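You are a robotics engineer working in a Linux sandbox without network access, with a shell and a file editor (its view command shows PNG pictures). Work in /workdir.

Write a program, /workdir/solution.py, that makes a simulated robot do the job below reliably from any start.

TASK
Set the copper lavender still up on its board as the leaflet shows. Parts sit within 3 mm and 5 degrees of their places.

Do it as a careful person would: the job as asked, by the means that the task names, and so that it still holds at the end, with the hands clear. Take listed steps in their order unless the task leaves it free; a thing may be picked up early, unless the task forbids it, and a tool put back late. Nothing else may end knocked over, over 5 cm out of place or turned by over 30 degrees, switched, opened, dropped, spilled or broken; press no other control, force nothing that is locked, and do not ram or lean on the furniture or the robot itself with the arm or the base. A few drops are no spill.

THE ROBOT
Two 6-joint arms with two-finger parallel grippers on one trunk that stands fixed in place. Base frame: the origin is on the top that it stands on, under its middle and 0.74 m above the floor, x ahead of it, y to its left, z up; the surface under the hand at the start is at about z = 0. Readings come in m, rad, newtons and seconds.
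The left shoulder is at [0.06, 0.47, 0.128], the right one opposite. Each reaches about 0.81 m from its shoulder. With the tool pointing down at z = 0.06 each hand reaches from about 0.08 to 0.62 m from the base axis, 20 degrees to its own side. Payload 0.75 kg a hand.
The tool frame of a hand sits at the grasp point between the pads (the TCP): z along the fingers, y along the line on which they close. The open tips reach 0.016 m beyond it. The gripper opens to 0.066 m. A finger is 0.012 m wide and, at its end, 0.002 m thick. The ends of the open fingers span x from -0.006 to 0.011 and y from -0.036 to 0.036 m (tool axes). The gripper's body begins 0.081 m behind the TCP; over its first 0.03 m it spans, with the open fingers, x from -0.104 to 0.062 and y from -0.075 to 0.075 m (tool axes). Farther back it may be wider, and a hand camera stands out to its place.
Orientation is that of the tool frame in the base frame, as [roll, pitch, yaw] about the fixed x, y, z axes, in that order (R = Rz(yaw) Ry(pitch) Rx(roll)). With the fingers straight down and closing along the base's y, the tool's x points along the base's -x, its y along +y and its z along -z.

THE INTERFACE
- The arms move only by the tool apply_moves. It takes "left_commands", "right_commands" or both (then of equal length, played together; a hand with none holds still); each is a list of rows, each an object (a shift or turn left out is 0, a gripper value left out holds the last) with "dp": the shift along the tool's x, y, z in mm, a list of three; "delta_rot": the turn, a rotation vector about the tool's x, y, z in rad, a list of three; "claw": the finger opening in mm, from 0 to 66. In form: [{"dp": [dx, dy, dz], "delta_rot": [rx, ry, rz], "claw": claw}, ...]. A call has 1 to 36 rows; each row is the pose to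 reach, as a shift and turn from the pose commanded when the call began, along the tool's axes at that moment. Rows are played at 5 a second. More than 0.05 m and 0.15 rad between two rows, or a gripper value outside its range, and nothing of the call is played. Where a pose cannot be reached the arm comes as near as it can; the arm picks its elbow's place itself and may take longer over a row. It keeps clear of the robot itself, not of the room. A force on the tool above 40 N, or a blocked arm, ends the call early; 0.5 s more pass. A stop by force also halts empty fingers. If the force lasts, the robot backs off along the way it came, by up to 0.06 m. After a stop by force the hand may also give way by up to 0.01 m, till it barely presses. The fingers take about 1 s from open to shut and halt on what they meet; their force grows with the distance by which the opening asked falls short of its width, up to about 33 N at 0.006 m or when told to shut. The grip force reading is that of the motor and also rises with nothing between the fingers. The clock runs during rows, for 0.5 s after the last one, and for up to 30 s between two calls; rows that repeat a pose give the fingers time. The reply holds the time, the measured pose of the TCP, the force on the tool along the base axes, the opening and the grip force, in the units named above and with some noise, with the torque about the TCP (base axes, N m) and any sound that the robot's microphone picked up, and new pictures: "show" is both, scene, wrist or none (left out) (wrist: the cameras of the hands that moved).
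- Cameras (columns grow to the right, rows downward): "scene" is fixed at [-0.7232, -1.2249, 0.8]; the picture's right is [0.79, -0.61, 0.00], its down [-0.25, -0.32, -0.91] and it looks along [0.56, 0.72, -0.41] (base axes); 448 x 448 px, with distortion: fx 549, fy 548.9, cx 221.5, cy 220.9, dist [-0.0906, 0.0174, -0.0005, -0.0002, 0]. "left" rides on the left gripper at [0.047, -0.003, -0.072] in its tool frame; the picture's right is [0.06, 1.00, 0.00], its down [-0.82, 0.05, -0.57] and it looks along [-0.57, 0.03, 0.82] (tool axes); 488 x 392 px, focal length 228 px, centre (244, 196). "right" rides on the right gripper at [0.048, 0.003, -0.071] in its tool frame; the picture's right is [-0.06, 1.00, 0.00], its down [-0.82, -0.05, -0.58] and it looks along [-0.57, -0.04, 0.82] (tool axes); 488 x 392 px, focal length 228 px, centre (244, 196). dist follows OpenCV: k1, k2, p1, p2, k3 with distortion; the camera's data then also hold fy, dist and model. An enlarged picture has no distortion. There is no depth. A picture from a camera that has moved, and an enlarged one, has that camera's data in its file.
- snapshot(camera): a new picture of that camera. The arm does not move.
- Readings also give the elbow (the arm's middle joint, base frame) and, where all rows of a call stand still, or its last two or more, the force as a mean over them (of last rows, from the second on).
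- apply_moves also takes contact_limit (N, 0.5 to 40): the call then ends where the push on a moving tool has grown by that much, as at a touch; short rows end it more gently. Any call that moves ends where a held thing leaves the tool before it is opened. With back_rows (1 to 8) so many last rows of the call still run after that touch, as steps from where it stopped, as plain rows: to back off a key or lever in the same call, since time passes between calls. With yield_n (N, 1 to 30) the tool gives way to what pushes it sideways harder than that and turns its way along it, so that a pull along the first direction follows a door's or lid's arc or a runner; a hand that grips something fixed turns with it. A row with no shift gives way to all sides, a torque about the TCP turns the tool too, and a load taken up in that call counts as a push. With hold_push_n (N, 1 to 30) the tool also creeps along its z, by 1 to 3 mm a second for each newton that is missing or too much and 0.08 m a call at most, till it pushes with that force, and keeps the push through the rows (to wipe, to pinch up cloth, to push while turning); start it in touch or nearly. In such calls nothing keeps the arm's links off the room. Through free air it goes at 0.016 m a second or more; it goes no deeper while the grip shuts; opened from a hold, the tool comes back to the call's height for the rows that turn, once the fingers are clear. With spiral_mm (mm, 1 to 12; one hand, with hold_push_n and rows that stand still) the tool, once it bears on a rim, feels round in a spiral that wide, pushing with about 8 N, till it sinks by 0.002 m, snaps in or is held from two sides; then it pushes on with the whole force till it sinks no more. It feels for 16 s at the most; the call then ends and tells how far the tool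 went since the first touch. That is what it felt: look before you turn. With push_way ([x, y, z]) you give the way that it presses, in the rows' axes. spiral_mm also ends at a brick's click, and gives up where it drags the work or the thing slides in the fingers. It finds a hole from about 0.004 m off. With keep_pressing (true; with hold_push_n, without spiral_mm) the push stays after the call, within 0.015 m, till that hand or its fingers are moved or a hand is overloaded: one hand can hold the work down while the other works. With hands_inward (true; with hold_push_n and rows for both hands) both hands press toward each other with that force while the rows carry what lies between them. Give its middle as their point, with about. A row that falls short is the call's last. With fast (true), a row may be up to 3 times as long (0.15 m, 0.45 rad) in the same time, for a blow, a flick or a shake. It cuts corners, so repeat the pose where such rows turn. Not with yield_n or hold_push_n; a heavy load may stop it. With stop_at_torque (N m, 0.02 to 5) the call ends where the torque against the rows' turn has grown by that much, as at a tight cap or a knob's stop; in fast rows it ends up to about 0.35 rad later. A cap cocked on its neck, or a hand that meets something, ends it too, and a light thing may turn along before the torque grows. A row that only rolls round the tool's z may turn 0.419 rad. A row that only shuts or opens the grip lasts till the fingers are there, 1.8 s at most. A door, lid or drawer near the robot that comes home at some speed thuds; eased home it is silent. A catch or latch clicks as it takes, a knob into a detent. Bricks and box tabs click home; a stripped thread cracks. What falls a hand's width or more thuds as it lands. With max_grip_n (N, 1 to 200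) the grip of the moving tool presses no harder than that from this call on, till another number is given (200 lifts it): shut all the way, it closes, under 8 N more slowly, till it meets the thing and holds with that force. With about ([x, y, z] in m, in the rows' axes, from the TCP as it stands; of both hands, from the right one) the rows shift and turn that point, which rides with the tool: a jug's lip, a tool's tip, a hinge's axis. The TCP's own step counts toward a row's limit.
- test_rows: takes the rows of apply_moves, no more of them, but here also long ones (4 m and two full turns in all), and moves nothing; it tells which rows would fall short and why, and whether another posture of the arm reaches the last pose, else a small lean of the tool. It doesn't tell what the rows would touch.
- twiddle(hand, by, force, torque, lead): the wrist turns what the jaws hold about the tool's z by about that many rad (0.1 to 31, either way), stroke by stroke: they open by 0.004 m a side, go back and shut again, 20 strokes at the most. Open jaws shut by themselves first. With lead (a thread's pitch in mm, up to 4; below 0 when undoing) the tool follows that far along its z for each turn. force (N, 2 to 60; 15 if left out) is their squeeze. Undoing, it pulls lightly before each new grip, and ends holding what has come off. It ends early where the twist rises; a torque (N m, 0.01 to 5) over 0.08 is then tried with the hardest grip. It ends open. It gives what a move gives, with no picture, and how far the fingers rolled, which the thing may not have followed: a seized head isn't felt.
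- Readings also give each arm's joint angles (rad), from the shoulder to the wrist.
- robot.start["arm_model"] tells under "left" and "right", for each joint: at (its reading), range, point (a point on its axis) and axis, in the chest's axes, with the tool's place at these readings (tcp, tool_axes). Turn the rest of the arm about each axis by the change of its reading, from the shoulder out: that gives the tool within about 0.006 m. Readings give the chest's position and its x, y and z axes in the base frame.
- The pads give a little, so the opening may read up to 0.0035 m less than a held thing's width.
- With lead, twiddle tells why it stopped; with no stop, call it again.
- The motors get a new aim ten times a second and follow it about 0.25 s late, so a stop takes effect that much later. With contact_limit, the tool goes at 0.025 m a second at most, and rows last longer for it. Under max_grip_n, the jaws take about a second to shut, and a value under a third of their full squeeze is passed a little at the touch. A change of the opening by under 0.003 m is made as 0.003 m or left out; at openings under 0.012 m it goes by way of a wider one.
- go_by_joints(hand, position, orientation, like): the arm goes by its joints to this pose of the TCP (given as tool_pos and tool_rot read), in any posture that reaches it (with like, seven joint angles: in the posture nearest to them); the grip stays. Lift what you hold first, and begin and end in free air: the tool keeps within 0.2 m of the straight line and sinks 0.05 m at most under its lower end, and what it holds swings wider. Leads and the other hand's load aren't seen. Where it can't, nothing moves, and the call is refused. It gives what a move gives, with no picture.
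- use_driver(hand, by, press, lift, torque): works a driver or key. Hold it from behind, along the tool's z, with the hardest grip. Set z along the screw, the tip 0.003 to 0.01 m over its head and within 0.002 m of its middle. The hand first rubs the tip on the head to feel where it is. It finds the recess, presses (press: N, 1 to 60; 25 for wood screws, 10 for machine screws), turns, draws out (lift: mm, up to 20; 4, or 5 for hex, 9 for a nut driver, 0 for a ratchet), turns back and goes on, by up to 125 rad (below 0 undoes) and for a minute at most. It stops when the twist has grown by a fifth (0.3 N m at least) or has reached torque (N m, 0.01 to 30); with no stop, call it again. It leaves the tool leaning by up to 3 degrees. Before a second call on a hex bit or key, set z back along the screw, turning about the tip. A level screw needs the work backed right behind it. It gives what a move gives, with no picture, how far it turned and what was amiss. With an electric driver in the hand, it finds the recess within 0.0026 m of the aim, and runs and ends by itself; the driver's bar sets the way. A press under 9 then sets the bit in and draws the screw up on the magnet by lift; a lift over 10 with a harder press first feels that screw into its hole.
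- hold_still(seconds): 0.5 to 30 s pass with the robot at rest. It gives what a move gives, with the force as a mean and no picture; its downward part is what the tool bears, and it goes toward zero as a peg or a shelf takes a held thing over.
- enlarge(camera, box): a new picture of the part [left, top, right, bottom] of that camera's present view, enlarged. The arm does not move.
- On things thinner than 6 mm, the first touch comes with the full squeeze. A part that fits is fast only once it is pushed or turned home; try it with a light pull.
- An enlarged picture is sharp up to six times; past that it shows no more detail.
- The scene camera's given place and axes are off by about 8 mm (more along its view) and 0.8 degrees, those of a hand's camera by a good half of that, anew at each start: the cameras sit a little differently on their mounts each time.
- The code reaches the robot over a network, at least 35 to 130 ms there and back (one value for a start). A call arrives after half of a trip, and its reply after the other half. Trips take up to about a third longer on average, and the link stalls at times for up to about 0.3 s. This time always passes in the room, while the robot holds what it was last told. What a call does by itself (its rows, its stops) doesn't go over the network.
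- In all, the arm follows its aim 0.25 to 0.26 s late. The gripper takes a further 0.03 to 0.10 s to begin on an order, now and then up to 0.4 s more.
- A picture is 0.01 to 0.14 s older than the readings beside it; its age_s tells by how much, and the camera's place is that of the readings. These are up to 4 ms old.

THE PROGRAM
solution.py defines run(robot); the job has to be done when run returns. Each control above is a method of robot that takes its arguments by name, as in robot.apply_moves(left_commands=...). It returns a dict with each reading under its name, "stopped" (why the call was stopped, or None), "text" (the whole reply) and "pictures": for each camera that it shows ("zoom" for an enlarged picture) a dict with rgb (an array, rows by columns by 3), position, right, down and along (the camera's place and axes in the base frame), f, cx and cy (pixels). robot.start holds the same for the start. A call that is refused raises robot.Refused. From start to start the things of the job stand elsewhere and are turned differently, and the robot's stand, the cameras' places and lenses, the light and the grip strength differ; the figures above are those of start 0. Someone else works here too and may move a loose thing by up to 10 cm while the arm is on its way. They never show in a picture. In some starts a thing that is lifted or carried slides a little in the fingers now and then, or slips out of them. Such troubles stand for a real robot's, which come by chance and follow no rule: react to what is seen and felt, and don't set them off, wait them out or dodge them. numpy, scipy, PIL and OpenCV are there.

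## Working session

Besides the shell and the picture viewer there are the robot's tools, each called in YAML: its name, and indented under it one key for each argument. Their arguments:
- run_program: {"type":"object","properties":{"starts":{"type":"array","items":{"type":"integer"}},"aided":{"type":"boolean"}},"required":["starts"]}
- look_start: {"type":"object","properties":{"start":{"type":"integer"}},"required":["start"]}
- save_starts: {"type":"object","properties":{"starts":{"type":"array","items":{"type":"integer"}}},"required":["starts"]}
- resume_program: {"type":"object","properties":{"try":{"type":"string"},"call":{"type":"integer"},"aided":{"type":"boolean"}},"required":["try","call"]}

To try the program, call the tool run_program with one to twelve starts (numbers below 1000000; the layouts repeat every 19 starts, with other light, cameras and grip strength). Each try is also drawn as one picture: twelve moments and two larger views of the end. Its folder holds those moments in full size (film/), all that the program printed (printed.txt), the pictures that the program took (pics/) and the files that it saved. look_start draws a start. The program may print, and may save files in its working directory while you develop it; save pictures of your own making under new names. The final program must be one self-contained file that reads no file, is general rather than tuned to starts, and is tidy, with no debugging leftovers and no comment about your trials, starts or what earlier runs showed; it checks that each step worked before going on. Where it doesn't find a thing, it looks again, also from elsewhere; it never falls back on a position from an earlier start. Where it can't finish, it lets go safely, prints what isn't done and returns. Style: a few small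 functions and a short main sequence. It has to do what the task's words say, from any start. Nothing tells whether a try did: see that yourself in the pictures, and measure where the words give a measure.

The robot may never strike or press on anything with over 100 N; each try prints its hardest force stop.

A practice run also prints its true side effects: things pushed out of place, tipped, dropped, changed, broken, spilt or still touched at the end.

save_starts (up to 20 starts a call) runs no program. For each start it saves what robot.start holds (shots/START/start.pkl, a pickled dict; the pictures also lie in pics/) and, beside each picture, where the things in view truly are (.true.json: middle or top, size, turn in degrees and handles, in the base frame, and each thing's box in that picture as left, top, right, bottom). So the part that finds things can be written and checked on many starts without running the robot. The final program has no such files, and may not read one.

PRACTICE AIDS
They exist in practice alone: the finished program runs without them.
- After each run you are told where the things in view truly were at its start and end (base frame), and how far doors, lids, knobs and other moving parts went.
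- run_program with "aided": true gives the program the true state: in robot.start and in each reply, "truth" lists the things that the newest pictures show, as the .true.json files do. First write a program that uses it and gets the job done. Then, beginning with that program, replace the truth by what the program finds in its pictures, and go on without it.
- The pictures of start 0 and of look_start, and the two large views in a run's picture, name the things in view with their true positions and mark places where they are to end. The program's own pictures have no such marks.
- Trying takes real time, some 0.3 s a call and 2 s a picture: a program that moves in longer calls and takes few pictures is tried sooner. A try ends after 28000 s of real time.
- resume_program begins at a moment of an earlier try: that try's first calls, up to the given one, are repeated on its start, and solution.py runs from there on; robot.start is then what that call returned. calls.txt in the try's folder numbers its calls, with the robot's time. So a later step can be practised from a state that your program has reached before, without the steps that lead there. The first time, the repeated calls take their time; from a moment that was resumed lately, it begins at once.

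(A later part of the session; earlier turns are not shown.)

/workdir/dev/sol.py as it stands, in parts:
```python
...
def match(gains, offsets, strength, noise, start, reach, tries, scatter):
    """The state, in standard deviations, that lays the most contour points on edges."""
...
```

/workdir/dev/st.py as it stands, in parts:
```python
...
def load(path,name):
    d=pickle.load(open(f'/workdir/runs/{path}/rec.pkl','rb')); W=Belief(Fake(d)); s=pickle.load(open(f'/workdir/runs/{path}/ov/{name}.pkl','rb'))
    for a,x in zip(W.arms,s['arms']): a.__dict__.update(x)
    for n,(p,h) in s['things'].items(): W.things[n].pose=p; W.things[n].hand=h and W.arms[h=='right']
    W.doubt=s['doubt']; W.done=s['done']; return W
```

```bash
cd /workdir/dev && cat > t23.py <<'E'
import pickle,glob,collections,sys,re
for f in sorted(sum((glob.glob(f'../runs/{p}_*/rec.pkl') for p in sys.argv[1:]),[])):
    d=pickle.load(open(f,'rb'))
    for i,(n,kw,o) in enumerate(d['log']):
        if n!='apply_moves': continue
        for l in o['text'].split('\n'):
            if not re.match(r'(time_s|left_|right_|chest|(left|right) joints allow|truth|stopped|$)',l): print(f.split('/')[2],i+1,l[:170])
    del d
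E
python t23.py 019 020 021 022 023 024 | grep -v "sound\|thud" | head -50; python t23.py 024 | grep "sound\|thud" | head
```

```text
019_start43 215 stops so far: 1, the hardest at 40 N
019_start43 216 stops so far: 1, the hardest at 40 N
019_start43 217 stops so far: 1, the hardest at 40 N
019_start43 218 stops so far: 1, the hardest at 40 N
019_start43 220 stops so far: 1, the hardest at 40 N
019_start43 222 stops so far: 1, the hardest at 40 N
019_start43 224 stops so far: 1, the hardest at 40 N
019_start43 225 stops so far: 1, the hardest at 40 N
019_start43 227 stops so far: 1, the hardest at 40 N
019_start43 229 stops so far: 1, the hardest at 40 N
019_start43 231 stops so far: 1, the hardest at 40 N
019_start43 232 stops so far: 1, the hardest at 40 N
019_start43 234 stops so far: 1, the hardest at 40 N
019_start43 236 stops so far: 1, the hardest at 40 N
019_start43 238 stops so far: 1, the hardest at 40 N
019_start43 240 stops so far: 1, the hardest at 40 N
019_start43 242 stops so far: 1, the hardest at 40 N
019_start43 244 stops so far: 1, the hardest at 40 N
019_start43 246 stops so far: 1, the hardest at 40 N
019_start43 248 stops so far: 1, the hardest at 40 N
019_start43 250 stops so far: 1, the hardest at 40 N
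019_start43 252 stops so far: 1, the hardest at 40 N
019_start43 254 stops so far: 1, the hardest at 40 N
019_start43 256 stops so far: 1, the hardest at 40 N
019_start43 257 stops so far: 1, the hardest at 40 N
019_start43 259 stops so far: 1, the hardest at 40 N
019_start43 261 stops so far: 1, the hardest at 40 N
019_start43 263 stops so far: 1, the hardest at 40 N
019_start43 265 stops so far: 1, the hardest at 40 N
019_start43 267 stops so far: 1, the hardest at 40 N
019_start43 269 stops so far: 1, the hardest at 40 N
019_start43 271 stops so far: 1, the hardest at 40 N
019_start43 273 stops so far: 1, the hardest at 40 N
019_start43 275 stops so far: 1, the hardest at 40 N
019_start43 276 stops so far: 1, the hardest at 40 N
019_start43 278 stops so far: 1, the hardest at 40 N
019_start43 280 stops so far: 1, the hardest at 40 N
019_start43 282 stops so far: 1, the hardest at 40 N
019_start43 283 stops so far: 1, the hardest at 40 N
019_start43 285 stops so far: 1, the hardest at 40 N
019_start43 287 stops so far: 1, the hardest at 40 N
019_start43 289 stops so far: 1, the hardest at 40 N
019_start43 291 stops so far: 1, the hardest at 40 N
019_start43 293 stops so far: 1, the hardest at 40 N
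019_start43 295 stops so far: 1, the hardest at 40 N
019_start43 297 stops so far: 1, the hardest at 40 N
019_start43 299 stops so far: 1, the hardest at 40 N
019_start43 301 stops so far: 1, the hardest at 40 N
019_start43 303 stops so far: 1, the hardest at 40 N
019_start43 305 stops so far: 1, the hardest at 40 N
024_start117 176 heard: thudTraceback (most recent call last):
  File "/workdir/dev/t23.py", line 7, in <module>
    if not re.match(r'(time_s|left_|right_|chest|(left|right) joints allow|truth|stopped|$)',l): print(f.split('/')[2],i+1,l[:170])
                                                                                                 ~~~~~^^^^^^^^^^^^^^^^^^^^^^^^^^^^^
BrokenPipeError: [Errno 32] Broken pipe
```

```bash
cd /workdir/dev && python t23.py 019 020 021 022 023 024 | grep -v "thud\|stops so far" > /tmp/msgs.txt; wc -l /tmp/msgs.txt; head -60 /tmp/msgs.txt
```

```text
253 /tmp/msgs.txt
019_start43 335 left hand out of reach, approached as far as the arm can: row 9 (row 9: joint 5 at its end (1 is at the shoulder); short by 0.023 m and 0.07 rad)
019_start43 336 left hand out of reach, approached as far as the arm can: row 1 (row 1: joint 5 at its end (1 is at the shoulder); short by 0.005 m and 0.07 rad)
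019_start43 338 left hand out of reach, approached as far as the arm can: row 1 (row 1: joint 5 at its end (1 is at the shoulder); short by 0.017 m and 0.122 rad)
019_start43 339 left hand out of reach, approached as far as the arm can: row 2 (row 2: joint 5 at its end (1 is at the shoulder); short by 0.033 m and 0.087 rad)
019_start43 341 left hand out of reach, approached as far as the arm can: row 1 (row 1: joint 5 at its end (1 is at the shoulder); short by 0.043 m and 0.052 rad)
019_start43 342 left hand out of reach, approached as far as the arm can: row 14 (row 14: the arm would meet the robot's body; short by 0.005 m and 0.122 rad)
019_start43 344 left hand out of reach, approached as far as the arm can: row 3 (row 3: joint 5 at its end (1 is at the shoulder); short by 0.006 m and 0.0 rad)
019_start43 345 left hand out of reach, approached as far as the arm can: row 1 (row 1: joint 5 at its end (1 is at the shoulder); short by 0.017 m and 0.087 rad)
019_start43 347 left hand out of reach, approached as far as the arm can: row 5 (row 5: joint 5 at its end (1 is at the shoulder); short by 0.01 m and 0.035 rad)
019_start43 348 left hand out of reach, approached as far as the arm can: row 8 (row 8: joint 5 at its end (1 is at the shoulder); short by 0.022 m and 0.0 rad)
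019_start43 351 left hand out of reach, approached as far as the arm can: row 4 (row 4: joint 5 at its end (1 is at the shoulder); short by 0.006 m and 0.017 rad)
019_start43 352 left hand out of reach, approached as far as the arm can: row 1 (row 1: joint 5 at its end (1 is at the shoulder); short by 0.033 m and 0.105 rad)
019_start43 353 left hand out of reach, approached as far as the arm can: row 3 (row 3: joint 5 at its end (1 is at the shoulder); short by 0.014 m and 0.122 rad)
019_start43 355 left hand out of reach, approached as far as the arm can: row 1 (row 1: joint 5 at its end (1 is at the shoulder); short by 0.021 m and 0.105 rad)
019_start43 356 left hand out of reach, approached as far as the arm can: row 1 (row 1: joint 5 at its end (1 is at the shoulder); short by 0.005 m and 0.07 rad)
019_start43 357 left hand out of reach, approached as far as the arm can: row 1 (row 1: joint 5 at its end (1 is at the shoulder); short by 0.017 m and 0.087 rad)
019_start43 358 left hand out of reach, approached as far as the arm can: row 1 (row 1: joint 5 at its end (1 is at the shoulder); short by 0.007 m and 0.07 rad)
019_start43 360 left hand out of reach, approached as far as the arm can: row 1 (row 1: joint 5 at its end (1 is at the shoulder); short by 0.041 m and 0.122 rad)
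019_start43 361 left hand out of reach, approached as far as the arm can: row 1 (row 1: joint 5 at its end (1 is at the shoulder); short by 0.018 m and 0.087 rad)
019_start43 363 left hand out of reach, approached as far as the arm can: row 9 (row 9: joint 5 at its end (1 is at the shoulder); short by 0.008 m and 0.035 rad)
019_start43 364 left hand out of reach, approached as far as the arm can: row 9 (row 9: joint 5 at its end (1 is at the shoulder); short by 0.02 m and 0.105 rad)
019_start43 366 left hand out of reach, approached as far as the arm can: row 2 (row 2: joint 5 at its end (1 is at the shoulder); short by 0.024 m and 0.122 rad)
019_start43 367 left hand out of reach, approached as far as the arm can: row 3 (row 3: joint 5 at its end (1 is at the shoulder); short by 0.004 m and 0.035 rad)
019_start43 369 left hand out of reach, approached as far as the arm can: row 1 (row 1: joint 5 at its end (1 is at the shoulder); short by 0.022 m and 0.087 rad)
019_start43 370 left hand out of reach, approached as far as the arm can: row 1 (row 1: joint 5 at its end (1 is at the shoulder); short by 0.006 m and 0.07 rad)
019_start43 372 left hand out of reach, approached as far as the arm can: row 1 (row 1: joint 5 at its end (1 is at the shoulder); short by 0.014 m and 0.105 rad)
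019_start43 373 left hand out of reach, approached as far as the arm can: row 1 (row 1: joint 5 at its end (1 is at the shoulder); short by 0.007 m and 0.07 rad)
019_start43 375 left hand out of reach, approached as far as the arm can: row 1 (row 1: joint 5 at its end (1 is at the shoulder); short by 0.025 m and 0.105 rad)
019_start43 376 left hand out of reach, approached as far as the arm can: row 1 (row 1: joint 5 at its end (1 is at the shoulder); short by 0.01 m and 0.087 rad)
019_start43 378 left hand out of reach, approached as far as the arm can: row 1 (row 1: joint 5 at its end (1 is at the shoulder); short by 0.015 m and 0.122 rad)
019_start43 379 left hand out of reach, approached as far as the arm can: row 1 (row 1: joint 5 at its end (1 is at the shoulder); short by 0.018 m and 0.087 rad)
019_start43 381 left hand out of reach, approached as far as the arm can: row 5 (row 5: joint 5 at its end (1 is at the shoulder); short by 0.029 m and 0.122 rad)
019_start43 384 left hand out of reach, approached as far as the arm can: row 1 (row 1: joint 5 at its end (1 is at the shoulder); short by 0.01 m and 0.07 rad)
019_start43 385 left hand out of reach, approached as far as the arm can: row 1 (row 1: joint 5 at its end (1 is at the shoulder); short by 0.001 m and 0.07 rad)
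019_start43 387 left hand out of reach, approached as far as the arm can: row 1 (row 1: joint 5 at its end (1 is at the shoulder); short by 0.007 m and 0.07 rad)
019_start43 388 left hand out of reach, approached as far as the arm can: row 1 (row 1: joint 5 at its end (1 is at the shoulder); short by 0.011 m and 0.052 rad)
019_start43 390 left hand out of reach, approached as far as the arm can: row 5 (row 5: joint 5 at its end (1 is at the shoulder); short by 0.034 m and 0.105 rad)
019_start43 392 left hand out of reach, approached as far as the arm can: row 2 (row 2: joint 5 at its end (1 is at the shoulder); short by 0.032 m and 0.122 rad)
019_start43 393 left hand out of reach, approached as far as the arm can: row 1 (row 1: joint 5 at its end (1 is at the shoulder); short by 0.008 m and 0.105 rad)
019_start43 413 left hand out of reach, approached as far as the arm can: row 1 (row 1: joint 5 at its end (1 is at the shoulder); short by 0.019 m and 0.105 rad)
019_start43 414 left hand out of reach, approached as far as the arm can: row 1 (row 1: joint 5 at its end (1 is at the shoulder); short by 0.009 m and 0.105 rad)
019_start43 415 left hand out of reach, approached as far as the arm can: row 1 (row 1: joint 5 at its end (1 is at the shoulder); short by 0.018 m and 0.105 rad)
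019_start43 416 left hand out of reach, approached as far as the arm can: row 1 (row 1: joint 5 at its end (1 is at the shoulder); short by 0.005 m and 0.052 rad)
019_start43 418 left hand out of reach, approached as far as the arm can: row 1 (row 1: joint 5 at its end (1 is at the shoulder); short by 0.032 m and 0.122 rad)
019_start43 421 left hand out of reach, approached as far as the arm can: row 7 (row 7: joint 5 at its end (1 is at the shoulder); short by 0.036 m and 0.14 rad)
019_start43 424 left hand out of reach, approached as far as the arm can: row 1 (row 1: joint 5 at its end (1 is at the shoulder); short by 0.008 m and 0.035 rad)
019_start43 425 left hand out of reach, approached as far as the arm can: row 3 (row 3: joint 5 at its end (1 is at the shoulder); short by 0.004 m and 0.07 rad)
019_start43 426 left hand out of reach, approached as far as the arm can: row 1 (row 1: joint 5 at its end (1 is at the shoulder); short by 0.006 m and 0.07 rad)
019_start43 427 left hand out of reach, approached as far as the arm can: row 1 (row 1: joint 5 at its end (1 is at the shoulder); short by 0.012 m and 0.035 rad)
019_start43 428 left hand out of reach, approached as far as the arm can: row 1 (row 1: joint 5 at its end (1 is at the shoulder); short by 0.012 m and 0.105 rad)
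019_start43 430 left hand out of reach, approached as far as the arm can: row 6 (row 6: the arm would meet the robot's body; short by 0.029 m and 0.122 rad)
019_start43 431 left hand out of reach, approached as far as the arm can: row 2 (row 2: joint 5 at its end (1 is at the shoulder); short by 0.008 m and 0.052 rad)
019_start43 433 left hand out of reach, approached as far as the arm can: row 2 (row 2: joint 5 at its end (1 is at the shoulder); short by 0.026 m and 0.14 rad)
019_start43 434 left hand out of reach, approached as far as the arm can: row 1 (row 1: joint 5 at its end (1 is at the shoulder); short by 0.005 m and 0.087 rad)
019_start43 436 left hand out of reach, approached as far as the arm can: row 2 (row 2: the arm would meet the robot's body; short by 0.003 m and 0.017 rad)
019_start43 437 left hand out of reach, approached as far as the arm can: row 1 (row 1: the arm would meet the robot's body; short by 0.025 m and 0.017 rad)
019_start43 439 left hand out of reach, approached as far as the arm can: row 2 (row 2: joint 5 at its end (1 is at the shoulder); short by 0.02 m and 0.122 rad)
019_start43 440 left hand out of reach, approached as far as the arm can: row 1 (row 1: joint 5 at its end (1 is at the shoulder); short by 0.006 m and 0.122 rad)
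019_start43 442 left hand out of reach, approached as far as the arm can: row 2 (row 2: joint 5 at its end (1 is at the shoulder); short by 0.013 m and 0.035 rad)
019_start43 443 left hand out of reach, approached as far as the arm can: row 1 (row 1: joint 5 at its end (1 is at the shoulder); short by 0.006 m and 0.105 rad)
```

```bash
cd /workdir; wc -l src/*.py dev/*.py solution.py; cat dev/mk.sh; cat src/a_geo.py src/b_shapes.py src/c_arm.py
```

```text
   163 src/a_geo.py
    56 src/b_shapes.py
   184 src/c_arm.py
   225 src/d_see.py
   153 src/e_plan.py
   293 src/f_find.py
   116 src/g_grasp.py
   262 src/h_hand.py
    21 dev/a1.py
    21 dev/a2.py
    37 dev/a3.py
    46 dev/a4.py
    17 dev/b1.py
    21 dev/b2.py
    17 dev/b3.py
    35 dev/b4.py
   104 dev/ba.py
    93 dev/ba2.py
    31 dev/base.py
    17 dev/cov.py
    33 dev/cov2.py
    24 dev/drop.py
    13 dev/ds.py
    45 dev/f1.py
    39 dev/f2.py
     7 dev/fail1.py
    24 dev/k1.py
    13 dev/k2.py
    23 dev/kin.py
    94 dev/log.py
     7 dev/m2.py
    18 dev/mont.py
    12 dev/mt.py
    10 dev/mz.py
     7 dev/ov.py
    31 dev/p1.py
    39 dev/p2.py
    52 dev/p3.py
    10 dev/p4.py
    31 dev/p5.py
    24 dev/p6.py
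    24 dev/p7.py
    16 dev/pipe1.py
    10 dev/q1.py
    21 dev/q2.py
    21 dev/q3.py
    29 dev/rec.py
    12 dev/rm.py
    41 dev/rp.py
    16 dev/seq.py
    32 dev/shapes.py
  1452 dev/sol.py
    17 dev/st.py
     4 dev/sub.py
    11 dev/t1.py
    14 dev/t10.py
    18 dev/t11.py
     8 dev/t12.py
     9 dev/t13.py
    32 dev/t14.py
    18 dev/t15.py
     5 dev/t16.py
    20 dev/t17.py
    16 dev/t18.py
    10 dev/t19.py
    16 dev/t2.py
    19 dev/t20.py
    13 dev/t21.py
    11 dev/t22.py
     8 dev/t23.py
    11 dev/t3.py
    12 dev/t4.py
    12 dev/t5.py
    15 dev/t6.py
     8 dev/t7.py
    10 dev/t8.py
    19 dev/t9.py
    14 dev/u1.py
     8 dev/u2.py
    12 dev/u3.py
    13 dev/u4.py
    79 dev/vis.py
  1582 solution.py
  6186 total
#!/bin/bash
# builds dev/sol.py (clean) and solution.py (clean + optional dev tails)
cd /workdir; cat src/[a-z]_*.py > dev/sol.py; cat dev/sol.py "$@" > solution.py
"""Sets the copper lavender still up on its board. Lengths are in mm, angles in rad.

Every part has a shape model that is fitted to the edges in the hand cameras' pictures. One
Kalman filter holds the poses of all things together with the errors of both arms and cameras.
While one hand sets a part down, the other hand's camera watches from the side.
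"""
import collections
import contextlib
import functools
import itertools

import cv2
import numpy as np
from numpy.linalg import inv, norm
from scipy.linalg import block_diag
from scipy.spatial.transform import Rotation

RANDOM = np.random.default_rng(0)
DOWN = np.diag([-1., 1, -1, 1])


class Trouble(Exception):
    """A step did not work."""


# ------------------------------------------------------------------------------------ geometry

def frame(x=0., y=0., z=0., yaw=0., tilt=0., lean=0.):
    pose = np.eye(4)
    pose[:3, :3] = Rotation.from_euler('ZYX', [yaw, -tilt, lean]).as_matrix()
    pose[:3, 3] = x, y, z
    return pose


def raised(pose, height):
    return frame(z=height) @ pose


def backed(tool, distance):
    return tool @ frame(z=-distance)


def rigid(place, axes):
    return np.vstack([np.c_[axes, place], [0, 0, 0, 1]])


def step(twist):
    return rigid(twist[:3], Rotation.from_rotvec(twist[3:]).as_matrix())


def between(a, b):
    """The shift and turn that lead from pose a to pose b, in the axes of a."""
    change = inv(a) @ b
    return np.r_[change[:3, 3], Rotation.from_matrix(change[:3, :3]).as_rotvec()]


def twists(pose):
    """Columns: the motions that unit shifts along and turns about the pose's own axes make."""
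    axes = pose[:3, :3]
    return np.block([[axes, np.cross(pose[:3, 3], axes.T).T], [np.zeros((3, 3)), axes]])


def carry(pose, points):
    return points @ np.swapaxes(pose[..., :3, :3], -1, -2) + pose[..., None, :3, 3]


def unit(vectors):
    return vectors / (norm(vectors, axis=-1, keepdims=True) + 1e-12)


def heading(pose):
    return np.arctan2(pose[1, 0], pose[0, 0])


def wrap(angle):
    return (angle + np.pi) % (2 * np.pi) - np.pi


def chop(corners, spacing):
    """Evenly spaced points along a polyline, and its direction at each."""
    legs = np.diff(corners, axis=0)
    run = np.r_[0, np.cumsum(norm(legs, axis=1))]
    at = np.arange(min(spacing, run[-1]) / 2, run[-1], spacing)
    leg = np.searchsorted(run, at) - 1
    way = unit(legs)[leg]
    return corners[leg] + way * (at - run[leg])[:, None], way


def circle(radius, z, count):
    angle = np.arange(count) * 2 * np.pi / count
    return np.c_[radius * np.cos(angle), radius * np.sin(angle), np.full(count, z)]


# -------------------------------------------------------------------------------------- shapes
# contour() gives rows of: a point of an edge seen from the eye, its direction, its weight.

class Lathe:
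    """A turned solid: (radius, height, how well a crease shows there), up the outside first."""

    def __init__(self, outline, x=0, y=0):
        self.outline, self.at = np.array(outline, float), np.array([x, y, 0.])
        corners = self.outline[:, :2]
        self.radius, self.low, self.high = corners[:, 0].max(), *np.sort(corners[:, 1])[[0, -1]]
        solid = np.zeros((int(8 * (self.high - self.low)) + 16, int(8 * self.radius) + 16), np.uint8)
        cv2.fillPoly(solid, [np.int32((corners - [0, self.low - 1]) * 128)], 1, shift=4)
        self.solid = cv2.erode(solid, np.ones((5, 5))) > 0

    def contour(self, eye, spacing):
        eye = eye - self.at
        far, bearing = np.hypot(*eye[:2]) + 1e-6, np.arctan2(eye[1], eye[0])
        corners = self.outline[:, :2]
        legs = np.roll(corners, -1, 0) - corners
        slope, level = legs[:, 1] * far, legs[:, 0] * (corners[:, 1] - eye[2]) - legs[:, 1] * corners[:, 0]
        rows = [np.zeros((0, 7))]
        for i, (radius, z, crease) in enumerate(self.outline):
            if radius > 0 and crease >= 0:
                points = circle(radius, z, max(10, int(2 * np.pi * radius / spacing)))
                side = np.cos(np.arctan2(points[:, 1], points[:, 0]) - bearing)
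                before, after = (slope[k] * side + level[k] > 0 for k in (i - 1, i))
                convex = legs[i - 1, 0] * legs[i, 1] > legs[i - 1, 1] * legs[i, 0]
                weight = np.where(before != after, convex, crease * before)
                rows.append(np.c_[points, np.cross([0, 0, 1], points), weight][weight > 0])
            if slope[i] > abs(level[i]) and norm(legs[i]) > spacing / 2:
                for angle in bearing + np.arccos(-level[i] / slope[i]) * np.array([-1, 1]):
                    spin = np.array([[np.cos(angle), np.sin(angle), 0], [0, 0, 1]])
                    points, way = chop(np.array([corners[i], corners[i] + legs[i]]) @ spin, spacing)
                    rows.append(np.c_[points, way, np.ones(len(way))])
        return np.vstack(rows) + np.r_[self.at, 0, 0, 0, 0]

    def hides(self, points, eye):
        points, way = points - self.at, unit(eye - points)
        size = np.hypot(self.radius, (self.high - self.low) / 2)
        to_middle = [0, 0, (self.low + self.high) / 2] - points
        along = (to_middle * way).sum(1)
        near = (norm(np.cross(to_middle, way), axis=1) < size) & (along > -size)
        runs = np.maximum(along[near, None] + np.arange(-size, size, 1.), 0)
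        ray = points[near, None] + runs[..., None] * way[near, None]
        rows = np.clip((ray[..., 2] - self.low + 1) * 8 + .5, 0, self.solid.shape[0] - 1)
        columns = np.minimum(np.hypot(ray[..., 0], ray[..., 1]) * 8 + .5, self.solid.shape[1] - 1)
        near[near] = self.solid[rows.astype(int), columns.astype(int)].any(1)
        return near


class Tube:
    """A round tube along a polyline; with no radius, a sharp edge."""

    def __init__(self, corners, radius=0, weight=1):
        self.corners, self.radius, self.weight = np.array(corners, float), radius, weight

    def contour(self, eye, spacing):
        points, way = chop(self.corners, spacing)
        sight = unit(points - eye)
        across = np.cross(way, sight)
        sides = (-self.radius, self.radius) if self.radius else (0,)
        rows = [np.c_[points + side * unit(across), way, np.full(len(way), self.weight)] for side in sides]
        return np.vstack([side[norm(across, axis=1) > .25] for side in rows])

    def hides(self, points, eye):
        if not self.radius:
            return np.zeros(len(points), bool)
        to_axis, way = chop(self.corners, 3)[0] - points[:, None], unit(eye - points)[:, None]
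        along = (to_axis * way).sum(2)
        return ((along > 0) & ((to_axis ** 2).sum(2) - along ** 2 < (.85 * self.radius) ** 2)).any(1)


def rim(outer, bevel, inner, low, high):
    return [(outer, low, .3), (outer, high, 1), (bevel, high, 1), (inner, high - bevel + inner, 1), (inner, low, .3)]


def socket(high):
    return [(9, high - 16, 1), (9, high, 1), (7.45, high, 1), (5.35, high - 2.1, 1), (5.35, high - 12, -1), (0, high - 12, 0)]


def spigot(x, z):
    return Lathe([(0, z - 10, 0), (4.5, z - 10, 1), (4.5, z, 0), (8.9, z, .5), (8.9, z + 4.4, .5), (7.85, z + 5.5, -1),
                  (6, z + 5.5, .5), (0, z + 5.5, 0)], x)


def post(x, high):
    return Lathe([(0, 10, 0), (14, 10, .3), (14, high, .3), (0, high, 0)], x)


def finger(opening, side):
    """Corners of a finger in the tool's frame, those of its tip first."""
    pad = np.array([(7.9, 0, 17.3), (-2, 0, 17.3), (7.9, 1.6, 17.3), (16.7, 21, -26.7), (-25.7, 6.4, -46.7),
                    (24, 8, -45), (24, 30, -45), (22, 8, -72), (22, 32, -72), (-28, 8, -72), (-28, 32, -72)])
    return (pad + [0, opening / 2, 0]) * [1, side, 1]


BOARD_TOP, STOVE_X, STAND_X, FLASK_X = 14, -95, 45, 117.1
PIPE_ENDS = np.array([(-70, 0, 89.5), (70, 0, 29.5)])
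PIPE_LINE = [(-70, 0, 95), (-70, 0, 115.4), (-69.1, 0, 120), (-66.4, 0, 123.9), (-62.6, 0, 126.5), (-58.1, 0, 127.3),
             (-53.5, 0, 126.4), (57.3, 0, 80.1), (64, 0, 75.6), (68.4, 0, 68.9), (70, 0, 61), (70, 0, 35)]
SHAPES = dict(
    board=[*(Lathe([(0, 14, 0), (4, 14, 1), (4, 14.8, 0), (0, 14.8, 0)], x, y) for x in (-149, 149) for y in (-49, 49)),
           Lathe(rim(44.55, 41.75, 40.5, 14, 20), STOVE_X), Lathe(rim(26.05, 23.75, 22.7, 14, 18), STOVE_X),
           Lathe(rim(25.05, 22.8, 21.7, 14, 19), FLASK_X), Lathe(rim(41, 36.85, 35.6, 62, 73), STAND_X),
           Lathe([(0, 14, 0), (34, 14, .3), (34, 20, .3), (19, 20, -1), (19, 56, 0), (41, 56, .3), (41, 62, -1), (0, 62, 0)], STAND_X),
           Tube([(159.7 * x, 59.6 * y, 12.5) for x, y in ((-1, -1), (1, -1), (1, 1), (-1, 1), (-1, -1))], weight=.15)],
    burner=[Lathe([(0, 0, 0), (22, 0, 1), (22, 14.1, 0), (21.1, 16, 0), (8, 21.5, .5), (8, 25.5, 1), (3.6, 25.5, 1),
                   (3.6, 31, 0), (0, 31, 0)])],
    ring=[Lathe([(40, 0, 1), (40, 48, 0), (37, 48, 0), (37, 0, 1)])],
    boiler=[Lathe([(0, 0, 0), (35.6, 0, 1), (35.6, 8.4, 0), (42.4, 8.4, 1), (44.3, 14, 0), (45.9, 20, 0), (46, 26, 0),
                   (44.7, 30, 0), (43.7, 33, 0), (41.8, 36, 0), (28.3, 48.6, 1), (28.3, 64, 1), (27, 64, 1),
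                   (25.7, 62.7, 1), (25.7, 48.6, 0), (0, 48.6, -1)])],
    column=[Lathe([(24.2, 0, 1), (24.2, 7.9, 0), (28.5, 7.9, 1), (28.5, 26, .5), (29.2, 29, 0), (28.5, 32, .5),
                   (28.5, 50, 1), (26.8, 50, 1), (25.6, 48.8, 1), (25.6, 10.1, .5), (21.9, 10.1, .5), (21.9, 0, 1)])],
    sieve=[Lathe([(0, 0, 0), (24.2, 0, .5), (24.2, 15, .3), (23, 15, 1), (21, 17.5, -1), (5.9, 19, .5), (5.9, 33.5, 1),
                  (0, 33.5, 0)])],
    head=[Lathe([(0, 0, 0), (24.2, 0, 1), (24.2, 8, 0), (28.5, 8, 1), (30.4, 12, 0), (31.9, 16, 0), (32.5, 20, 0), (32, 24, 0),
                 (30.3, 28, 0), (28.1, 31, 0), (24, 34, 0), (16, 38, 0), (11.5, 41, 0), *socket(62)])],
    flask=[Lathe([(0, 0, 0), (21, 0, 1), (21, 19.7, 0), (10.6, 30.8, .5), (10.6, 39, .7), (9.3, 39, .3), (9.3, 30, -1), (0, 30, 0)])],
    cooler=[Lathe([(0, .65, 0), (34.8, .65, 1), (34.8, 64.7, .5), (36.15, 65.3, 0), (35.65, 66, 0), (34.65, 66.4, 0),
                   (31.7, 66.45, 1), (31.7, 40, -1), (0, 40, 0)]), Lathe([(0, 76, 0), *socket(92)]),
            Tube([(35, 0, 8.9), (68, 0, 8.9), (71.4, 0, 6.9), (72.4, 0, 1)], 3.9)],
    pipe=[Tube(PIPE_LINE, 6.05), *(spigot(x, z) for x, _, z in PIPE_ENDS)],
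    holder=[post(x, z) for x, _, z in PIPE_ENDS],
    leaflet=[], fingers=[])
MIDDLES = dict(board=0, burner=12, ring=24, boiler=30, column=25, sieve=12, head=25, flask=17, cooler=36, pipe=85)


# ---------------------------------------------------------------------------------------- arms

UPPER_ARM, FOREARM, HAND = (59.55, 0, 300), 300, 199.8
LINKS = [frame(), frame(), frame(*UPPER_ARM), frame(z=FOREARM), frame(), frame()]
JOINT_AXES = [5, 4, 4, 5, 4, 5]
JOINT_LOW, JOINT_HIGH = np.array([-2.9, -1.2, .6, -2.6, .3, -2.8]), np.array([2.9, 1.14, 2.9, 2.6, 2.12, 2.8])
LEAD, LAG_PER_LOAD = np.array([.2, 1, 1, .2, 1, .2]), (.009, .022)
LENS = frame(47, 0, -72)
JOINTS, SAG, MOUNT, FOOT = slice(6), slice(6, 9), slice(9, 15), slice(15, 21)
ARM_SIGMAS = [.02, .008, .01, .045, .035, .04, .003, .004, .004, 4.5, 4.5, 4.5, .006, .006, .006, 3, 3, 2, .004, .004, 0]
PAD_X, TIP_Z = 3, 17
HAND_BALLS = np.array([*((0, y, -100, 20) for y in range(-66, 67, 22)), (-84, -12, -122, 35), (-84, 12, -122, 35),
                       (-45, 0, -122, 20), (50, 0, -84, 14), (0, 0, -130, 32), (0, 0, -165, 35), (0, 0, -HAND, 42)])


def pack(vectors):
    """Tool poses for rows of x, y, z, yaw, tilt, lean."""
    poses = np.tile(np.eye(4), (len(vectors), 1, 1))
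    poses[:, :3, :3] = Rotation.from_euler('ZYX', vectors[:, 3:] * [1, -1, 1]).as_matrix()
    poses[:, :3, 3] = vectors[:, :3]
    return poses @ DOWN


def gravity(q):
    """How hard the arm's own weight bends shoulder, elbow and wrist, as three columns."""
    moments = np.array([1.2, .9, .25]) * np.sin(np.cumsum(q[[1, 2, 4]]) + [.2, 0, 0])
    return np.eye(6)[:, [1, 2, 4]] * np.cumsum(moments[::-1])[::-1]


class Arm:
    """One arm: its readings, the errors in them, and moves that allow for its friction."""

    def __init__(self, robot, side, slot):
        self.robot, self.side, self.slot = robot, side, slot
        self.sign = 1 if side == 'left' else -1
        self.shoulder = np.array([60, 470. * self.sign, 128])
        self.errors = np.zeros(len(ARM_SIGMAS))
        self.friction = np.array([[-3, -18, -4, -2, -5, -4], [3, -2, 13, 2, 5, 4]]) / 1000
        self.read(robot.start)
        self.aim, self.last_seen, self.trim = self.reading, self.q, np.zeros(3)

    def read(self, reply):
        self.reply = reply
        self.reading = rigid(np.array(reply[self.side + '_tool_pos']) * 1000,
                             Rotation.from_euler('xyz', reply[self.side + '_tool_rot']).as_matrix())
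        self.q = self.solve(self.reading[None])[0]
        self.opening = reply[self.side + '_gripper_width'] * 1000

    def chain(self, q, foot=np.zeros(6)):
        """The frames of the shoulder, the six joints and the tool."""
        frames = [frame(*self.shoulder) @ step(foot)]
        for link, axis, angle in zip(LINKS, JOINT_AXES, q):
            frames.append(frames[-1] @ link @ step(np.eye(6)[axis] * angle))
        return frames + [frames[-1] @ frame(z=HAND)]

    def solve(self, poses):
        wrist = poses[:, :3, 3] - HAND * poses[:, :3, 2] - self.shoulder
        waist, out, far = np.arctan2(wrist[:, 1], wrist[:, 0]), norm(wrist[:, :2], axis=1), norm(wrist, axis=1)
        length, crook = norm(UPPER_ARM), np.arctan2(UPPER_ARM[0], UPPER_ARM[2])
        cosine = (length ** 2 + far ** 2 - FOREARM ** 2) / (2 * length * far)
        upper = np.arctan2(out, wrist[:, 2]) - np.arccos(np.clip(cosine, -1, 1))
        fore = np.arctan2(out - length * np.sin(upper), wrist[:, 2] - length * np.cos(upper))
        rest = Rotation.from_euler('ZY', np.c_[waist, fore]).inv() * Rotation.from_matrix(poses[:, :3, :3])
        return np.c_[waist, upper - crook, fore - upper + crook, rest.as_euler('ZYZ')]

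    def slack(self, poses):
        """How far each pose keeps the joints from the ends of their ranges."""
        q = self.solve(poses)
        return np.minimum(q - JOINT_LOW, JOINT_HIGH - q).min(1)

    def misreading(self, q):
        return self.errors[JOINTS] + gravity(q) @ self.errors[SAG]

    def tool(self, q=None):
        q = self.q if q is None else q
        return self.chain(q + self.misreading(q), self.errors[FOOT])[-1]

    def spread(self, q, size):
        """How the tool's pose depends on the filter's state."""
        foot, *frames = self.chain(q + self.misreading(q), self.errors[FOOT])
        joints = np.array([twists(pose)[:, axis] for pose, axis in zip(frames, JOINT_AXES)]).T
        result = np.zeros((6, size))
        result[:, self.slot] = np.c_[joints, joints @ gravity(q), np.zeros((6, 6)), twists(foot)]
        return result

    def unpack(self, poses):
        """x, y, z, yaw, tilt, lean of tool poses, the yaw counted from the arm's own direction."""
        x, y, z = poses[..., :3, 3].T
        ahead = np.arctan2(y - self.shoulder[1], x - self.shoulder[0])
        yaw, pitch, lean = Rotation.from_matrix((poses @ DOWN)[..., :3, :3]).as_euler('ZYX').T
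        return np.array([x, y, z, ahead + wrap(yaw - ahead), -pitch, lean]).T

    def balls(self, poses, opening=None):
        """Balls (x, y, z, radius) that cover the hand, the forearm and, given an opening, the fingers."""
        local = HAND_BALLS
        for up in (3, 10, 19, 30, 44, 60) if opening is not None else ():
            local = np.vstack([local, [(PAD_X + x * (3.5 + up / 5), y * (opening / 2 + 1 + .27 * up), TIP_Z - up, 1.5 + up / 5)
                                       for x in (-1, 1) for y in (-1, 1)]])
        q = self.solve(poses)
        elbow = self.shoulder + Rotation.from_euler('ZY', q[:, :2]).apply(UPPER_ARM)
        wrist = poses[:, :3, 3] - HAND * poses[:, :3, 2]
        forearm = wrist[:, None] + (elbow - wrist)[:, None] * np.linspace(.15, 1, 7)[:, None]
        radii = np.tile(np.r_[local[:, 3], [38] * 7], (len(poses), 1))
        return np.dstack([np.hstack([carry(poses, local[:, :3]), forearm]), radii])

    def play(self, aims, claw=None):
        """Sends poses, as the robot reads them, in calls of at most 36 rows."""
        rows = []
        for aim in aims:
            last = rows[-1] if rows else self.aim
            change = between(last, aim)
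            count = int(max(norm(change[:3]) / 45, norm(change[3:]) / .135)) + 1
            rows += [last @ step(change * (k + 1) / count) for k in range(count)]
        for first in range(0, len(rows), 36):
            changes = [between(self.aim, row).tolist() for row in rows[first:first + 36]]
            grip = {} if claw is None else {'claw': float(claw)}
            commands = [{'dp': change[:3], 'delta_rot': change[3:], **grip} for change in changes]
            self.read(self.robot.apply_moves(**{self.side + '_commands': commands}))
            self.aim = self.reading if self.reply['stopped'] else rows[first:first + 36][-1]
            if self.reply['stopped']:
                raise Trouble(f'the {self.side} arm was stopped: {self.reply["stopped"]}')

    def lags(self, q):
        """How far each joint stays off its aim when it turns up and when it turns down."""
        return self.friction + np.outer(LAG_PER_LOAD, gravity(q)[:, 0])

    def steer(self, path, learn=False):
        """Follows joint readings. Each joint is led by the amount that friction holds it back."""
        aims, last, run = [], self.q, np.zeros(6)
        for q in path:
            change = (q - last) * (abs(q - last) > 2e-4)
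            run = np.where(change * run < 0, change, run + change)
            lags = self.lags(q)
            lag = lags.mean(0) + LEAD * np.sign(run) * (lags[0] - lags[1]) / 2
            aims += [self.chain(one - lag)[-1] for one in ([q] if aims else [last, q])]
            last = q
        self.play(aims + aims[-1:] * 2)
        if learn:
            self.friction += .5 * np.clip(lag + self.q - last - lags, -.012, .012) * np.array([run > .012, run < -.012])

    def readings_for(self, poses):
        foot = frame(*self.shoulder)
        angles = self.solve(foot @ inv(foot @ step(self.errors[FOOT])) @ poses)
        return [q - self.misreading(q - self.misreading(q)) for q in angles]

    def line(self, corners, spacing):
        """Tool poses on straight lines through the corners; a turn counts as 250 mm per rad."""
        scale = np.array([1, 1, 1, 250, 250, 250])
        vectors = [np.linspace(a, b, int(norm((b - a) * scale) / spacing) + 2)[1:] for a, b in zip(corners, corners[1:])]
        return pack(np.vstack(vectors))

    def glide(self, *poses, spacing=5):
        self.steer(self.readings_for(self.line([self.unpack(pose) for pose in (self.tool(), *poses)], spacing)))

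    def reach(self, goal, point, within):
        """Comes straight down on a goal, again and again, till a point that rides on the tool is there."""
        for _ in range(6):
            aim = frame(*self.trim) @ goal
            self.glide(raised(aim, 10), aim, spacing=3)
            error = (self.tool() @ point - goal @ point)[:3, 3]
            self.trim = np.clip(self.trim - np.clip(error, -6, 6) * [.7, .7, .55], -8, [8, 8, 14])
            if norm(error * [1, 1, .35]) < within:
                break
        if norm(error) > 7:
            raise Trouble(f'something is in the way of the {self.side} hand')

    def push(self, shift):
        """Moves the aim on from where it is, so that friction goes on dragging as it did."""
        shares = np.r_[np.linspace(0, 1, int(norm(shift) / 2) + 2)[1:], 1, 1]
        self.play([frame(*share * np.array(shift)) @ self.aim for share in shares])

    def relax(self):
        """Eases the aim back toward where the joints are at rest, so that the tool stops pressing."""
        change = between(self.aim, self.chain(self.q - self.lags(self.q).mean(0))[-1])
        self.play([self.aim @ step(share * change) for share in (.2, .4, .55, .7)])

    def support(self):
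        """The upward force on the tool in N, the joints' friction included."""
        return self.reply[self.side + '_force'][2]

    def grip(self, opening):
        self.play([self.aim] * 4, claw=min(opening, 66))
```

```bash
cd /workdir; cut -d' ' -f1 /tmp/msgs.txt | uniq -c; cat dev/log.py dev/fail1.py dev/rec.py dev/sub.py
```

```text
    207 019_start43
     29 020_start71
     15 024_start115
      2 024_start118


# ---- development only: log and overlays
import os as _os, pickle as _pk2
np.set_printoptions(precision=2, suppress=True, linewidth=200)
_os.makedirs('ov', exist_ok=True)
_logf = open('log.txt', 'w', buffering=1)
_S = dict(n=0, world=None, quiet=False, rec=None)
def _L(*a):
    print(len(_S['rec'].log) if _S['rec'] else '', *a, file=_logf)
def _overlay(W, v):
    m = v.clear; im = v.rgb[:, :, ::-1].copy(); im[(m > 0) & (cv2.erode(m, np.ones((3, 3))) == 0)] = (0, 255, 0)
    sc = 1.5; im = cv2.resize(im, None, fx=sc, fy=sc, interpolation=cv2.INTER_CUBIC)
    for t in W.things.values():
        if t.pose is None or not t.pieces: continue
        for u in (v.pixels(carry(inv(v.camera()), W.visible(v, t, m)[:, :3])) + .5) * sc - .5:
            if abs(u).max() < 5000: cv2.circle(im, (int(u[0] * 16), int(u[1] * 16)), 16, (255, 255, 0), -1, cv2.LINE_AA, 4)
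    return im
_fit = Belief.fit
def _fit2(self, views, things, needed=.5, **k):
    _S['world'] = self
    before = [t.place().copy() for t in things]; rel = [t.pose.copy() for t in things]
    s = _fit(self, views, things, needed, **k)
    if not _S['quiet'] and needed < 2 and (things[0].name != 'board' or s < .75):
        t = things[-1]; d = between(rel[-1], t.pose)
        _L('  fit', ','.join(t.name for t in things), round(s, 2), 'at', t.place()[:3, 3], 'd', d[:3], np.degrees(d[3:]).round(1))
        if 1:
            _S['n'] += 1
            cv2.imwrite(f"ov/{len(_S['rec'].log):03d}_{t.name}.jpg", np.hstack([cv2.resize(_overlay(self, v), (732, 588)) for v in views]))
    if not _S['quiet'] and needed < 2 and s >= needed and things[0].name != 'board':
        _S.setdefault('sets', []).append((len(_S['rec'].log), things[0].name, [(v.n, v.camera(), np.packbits(v.clear), v.clear.shape) for v in views], {n: t.place() for n, t in self.things.items() if t.pose is not None}, list(self.done), bool(things[0].hand)))
    return s
_vi = View.__init__
def _vi2(self, *a): _vi(self, *a); self.n = len(_S['rec'].log) if _S['rec'] else 0
View.__init__ = _vi2
Belief.fit = _fit2
_seated = seated
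def seated(thing, goal, within):
    r = _seated(thing, goal, within); pose = thing.place()
    e = between(goal, pose @ frame(yaw=0 if thing.name in KEYED else heading(inv(pose) @ goal)))
    _L('  seated', thing.name, r, e[:3], np.degrees(e[3:]).round(1), 'support', round(thing.hand.support(), 1) if thing.hand else ''); return r
_reach = Arm.reach
def _reach2(arm, goal, point, *a, **k):
    n = len(_S['rec'].log); errs = []; g = arm.glide
    def gl(*p, **kk): g(*p, **kk); errs.append((arm.tool() @ point - goal @ point)[:3, 3].round(1))
    arm.glide = gl
    try: _reach(arm, goal, point, *a, **k)
    finally: del arm.glide
    e = between(goal @ point, arm.tool() @ point)
    _L('  reach', len(_S['rec'].log) - n, *errs, 'turn', np.degrees(e[3:]).round(1))
Arm.reach = _reach2
def _wrap(name):
    f = globals()[name]
    def g(*a, **k):
        q = _S['quiet']
        if name in ('find_all', 'plan_stopover'): _S['quiet'] = True
        if not q: _L(name, *[getattr(x, 'name', getattr(x, 'side', x if isinstance(x, str) else '')) for x in a])
        try: r = f(*a, **k)
        except Trouble as e:
            _L('  !!', name, repr(e)); raise
        finally: _S['quiet'] = q
        if name == 'search': _L('  found', a[1].name, a[1].pose[:3, 3], a[1].pose[:3, 2], round(np.degrees(heading(a[1].pose))))
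        if name == 'plan_stopover': _L('  stopover', r[0][:3, 3], round(r[1].cost, 1), r[1].arm.side)
        if name == 'plan_move' and not q: _L('  plan', round(r[0], 1), r[1].side, 'tilt', round(np.degrees(np.arccos(np.clip(-r[2][2, 2], -1, 1)))))
        if name == 'look_out': _L('  post', a[1].unpack(a[1].tool()) * [1, 1, 1, 57.3, 57.3, 57.3])
        if name == 'pick': _L('  width', round(a[2].opening, 1))
        if name == 'find_all':
            for t in a[0].things.values(): _L('  ', t.name, None if t.pose is None else (t.pose[:3, 3], round(np.degrees(heading(t.pose)))))
        return r
    globals()[name] = g
for _n in ('find_all', 'search', 'plan_move', 'plan_stopover', 'pick', 'place', 'look_out', 'look_round', 'survey', 'let_go', 'set_down', 'free_hands', 'inspect', 'recover', 'move_part', 'lower'): _wrap(_n)
_play = Arm.play
def _play2(self, *a, **k):
    try: _play(self, *a, **k)
    except Trouble: _L('  STOP', self.reply['stopped'], self.tool()[:3, 3], [t.place()[:3, 3] for t in _S['world'].things.values() if t.hand is self]); raise
Arm.play = _play2
def _dump(W, tag):
    _pk2.dump(dict(things={n: (t.pose, t.hand and t.hand.side) for n, t in W.things.items()}, doubt=W.doubt, done=W.done,
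                   arms=[{k: v for k, v in a.__dict__.items() if k not in ('robot', 'reply', 'steer', 'glide')} for a in W.arms]), open(f"ov/{len(_S['rec'].log):03d}.{tag}.pkl", 'wb'))
def _dumping(name):
    f = globals()[name]
    def g(W, *a, **k):
        if name != 'travel': _dump(W, name); return f(W, *a, **k)
        try: return f(W, *a, **k)
        except Trouble as e:
            if 'clear way' in str(e): _dump(W, name); _L('  no way', a[0].side, a[0].unpack(a[1]) * [1, 1, 1, 57.3, 57.3, 57.3])
            raise
    globals()[name] = g
for _n in ('travel', 'search', 'move_part', 'inspect'): _dumping(_n)
_recover = recover
def recover(*a):
    _S['troubles'] = _S.get('troubles', 0) + 1
    if _S['troubles'] > 5: raise KeyboardInterrupt('too many troubles')
    return _recover(*a)


# ---- development only: makes the first one or two overviews fail
_calibrate = calibrate; _FAILS = [int(_os.getcwd().split('start')[-1]) % 3]
def calibrate(world, views):
    if _FAILS[0]: _FAILS[0] -= 1; world.forget(); return False
    r = _calibrate(world, views); print('calibrated', r); return r


# ---- development only: records every call
import pickle as _pk, time as _time, traceback as _tb
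class _Rec:
    def __init__(s, robot):
        s.r, s.start, s.Refused, s.log = robot, robot.start, robot.Refused, []; s.true = {}
    def __getattr__(s, name):
        def call(**kw):
            out = getattr(s.r, name)(**kw)
            s.log.append((name, kw, out))
            tr = out.get('truth') or []
            for t in (tr['things'] if isinstance(tr, dict) else tr):
                n = t['name'].split()[-1]; c = np.array(t['centre']) * 1000; old = s.true.get(n); s.true[n] = c
                W = _S['world']
                if old is not None and norm(c - old) > 2.5 and not (W and n in W.things and W.things[n].hand): _L('  TRUTH', n, old, '->', c, t.get('yaw'), {k: v for k, v in t.items() if k not in ('name', 'centre', 'yaw', 'box', 'size', 'handles')})
            return out
        return call
_run = run
def run(robot):
    rec = _Rec(robot); _S['rec'] = rec; t = _time.time()
    try:
        _run(rec)
    except KeyboardInterrupt as e: print(e)
    except Exception:
        print(_tb.format_exc()[-260:]); _L(_tb.format_exc())
    finally:
        _pk.dump({'start': robot.start, 'log': rec.log, 'sets': _S.get('sets')}, open('rec.pkl', 'wb'))
        print('real s', round(_time.time() - t), 'cpu', round(_time.process_time()), 'calls', len(rec.log))
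def sub(f,a,b):
    f='/workdir/src/'+f; s=open(f).read(); assert s.count(a)==1,(f,a,s.count(a)); open(f,'w').write(s.replace(a,b))
def between(f,a,b,new):
    f='/workdir/src/'+f; s=open(f).read(); assert s.count(a)==1,(f,a); i=s.index(a); j=s.index(b,i) if b else len(s); open(f,'w').write(s[:i]+new+s[j:])
```

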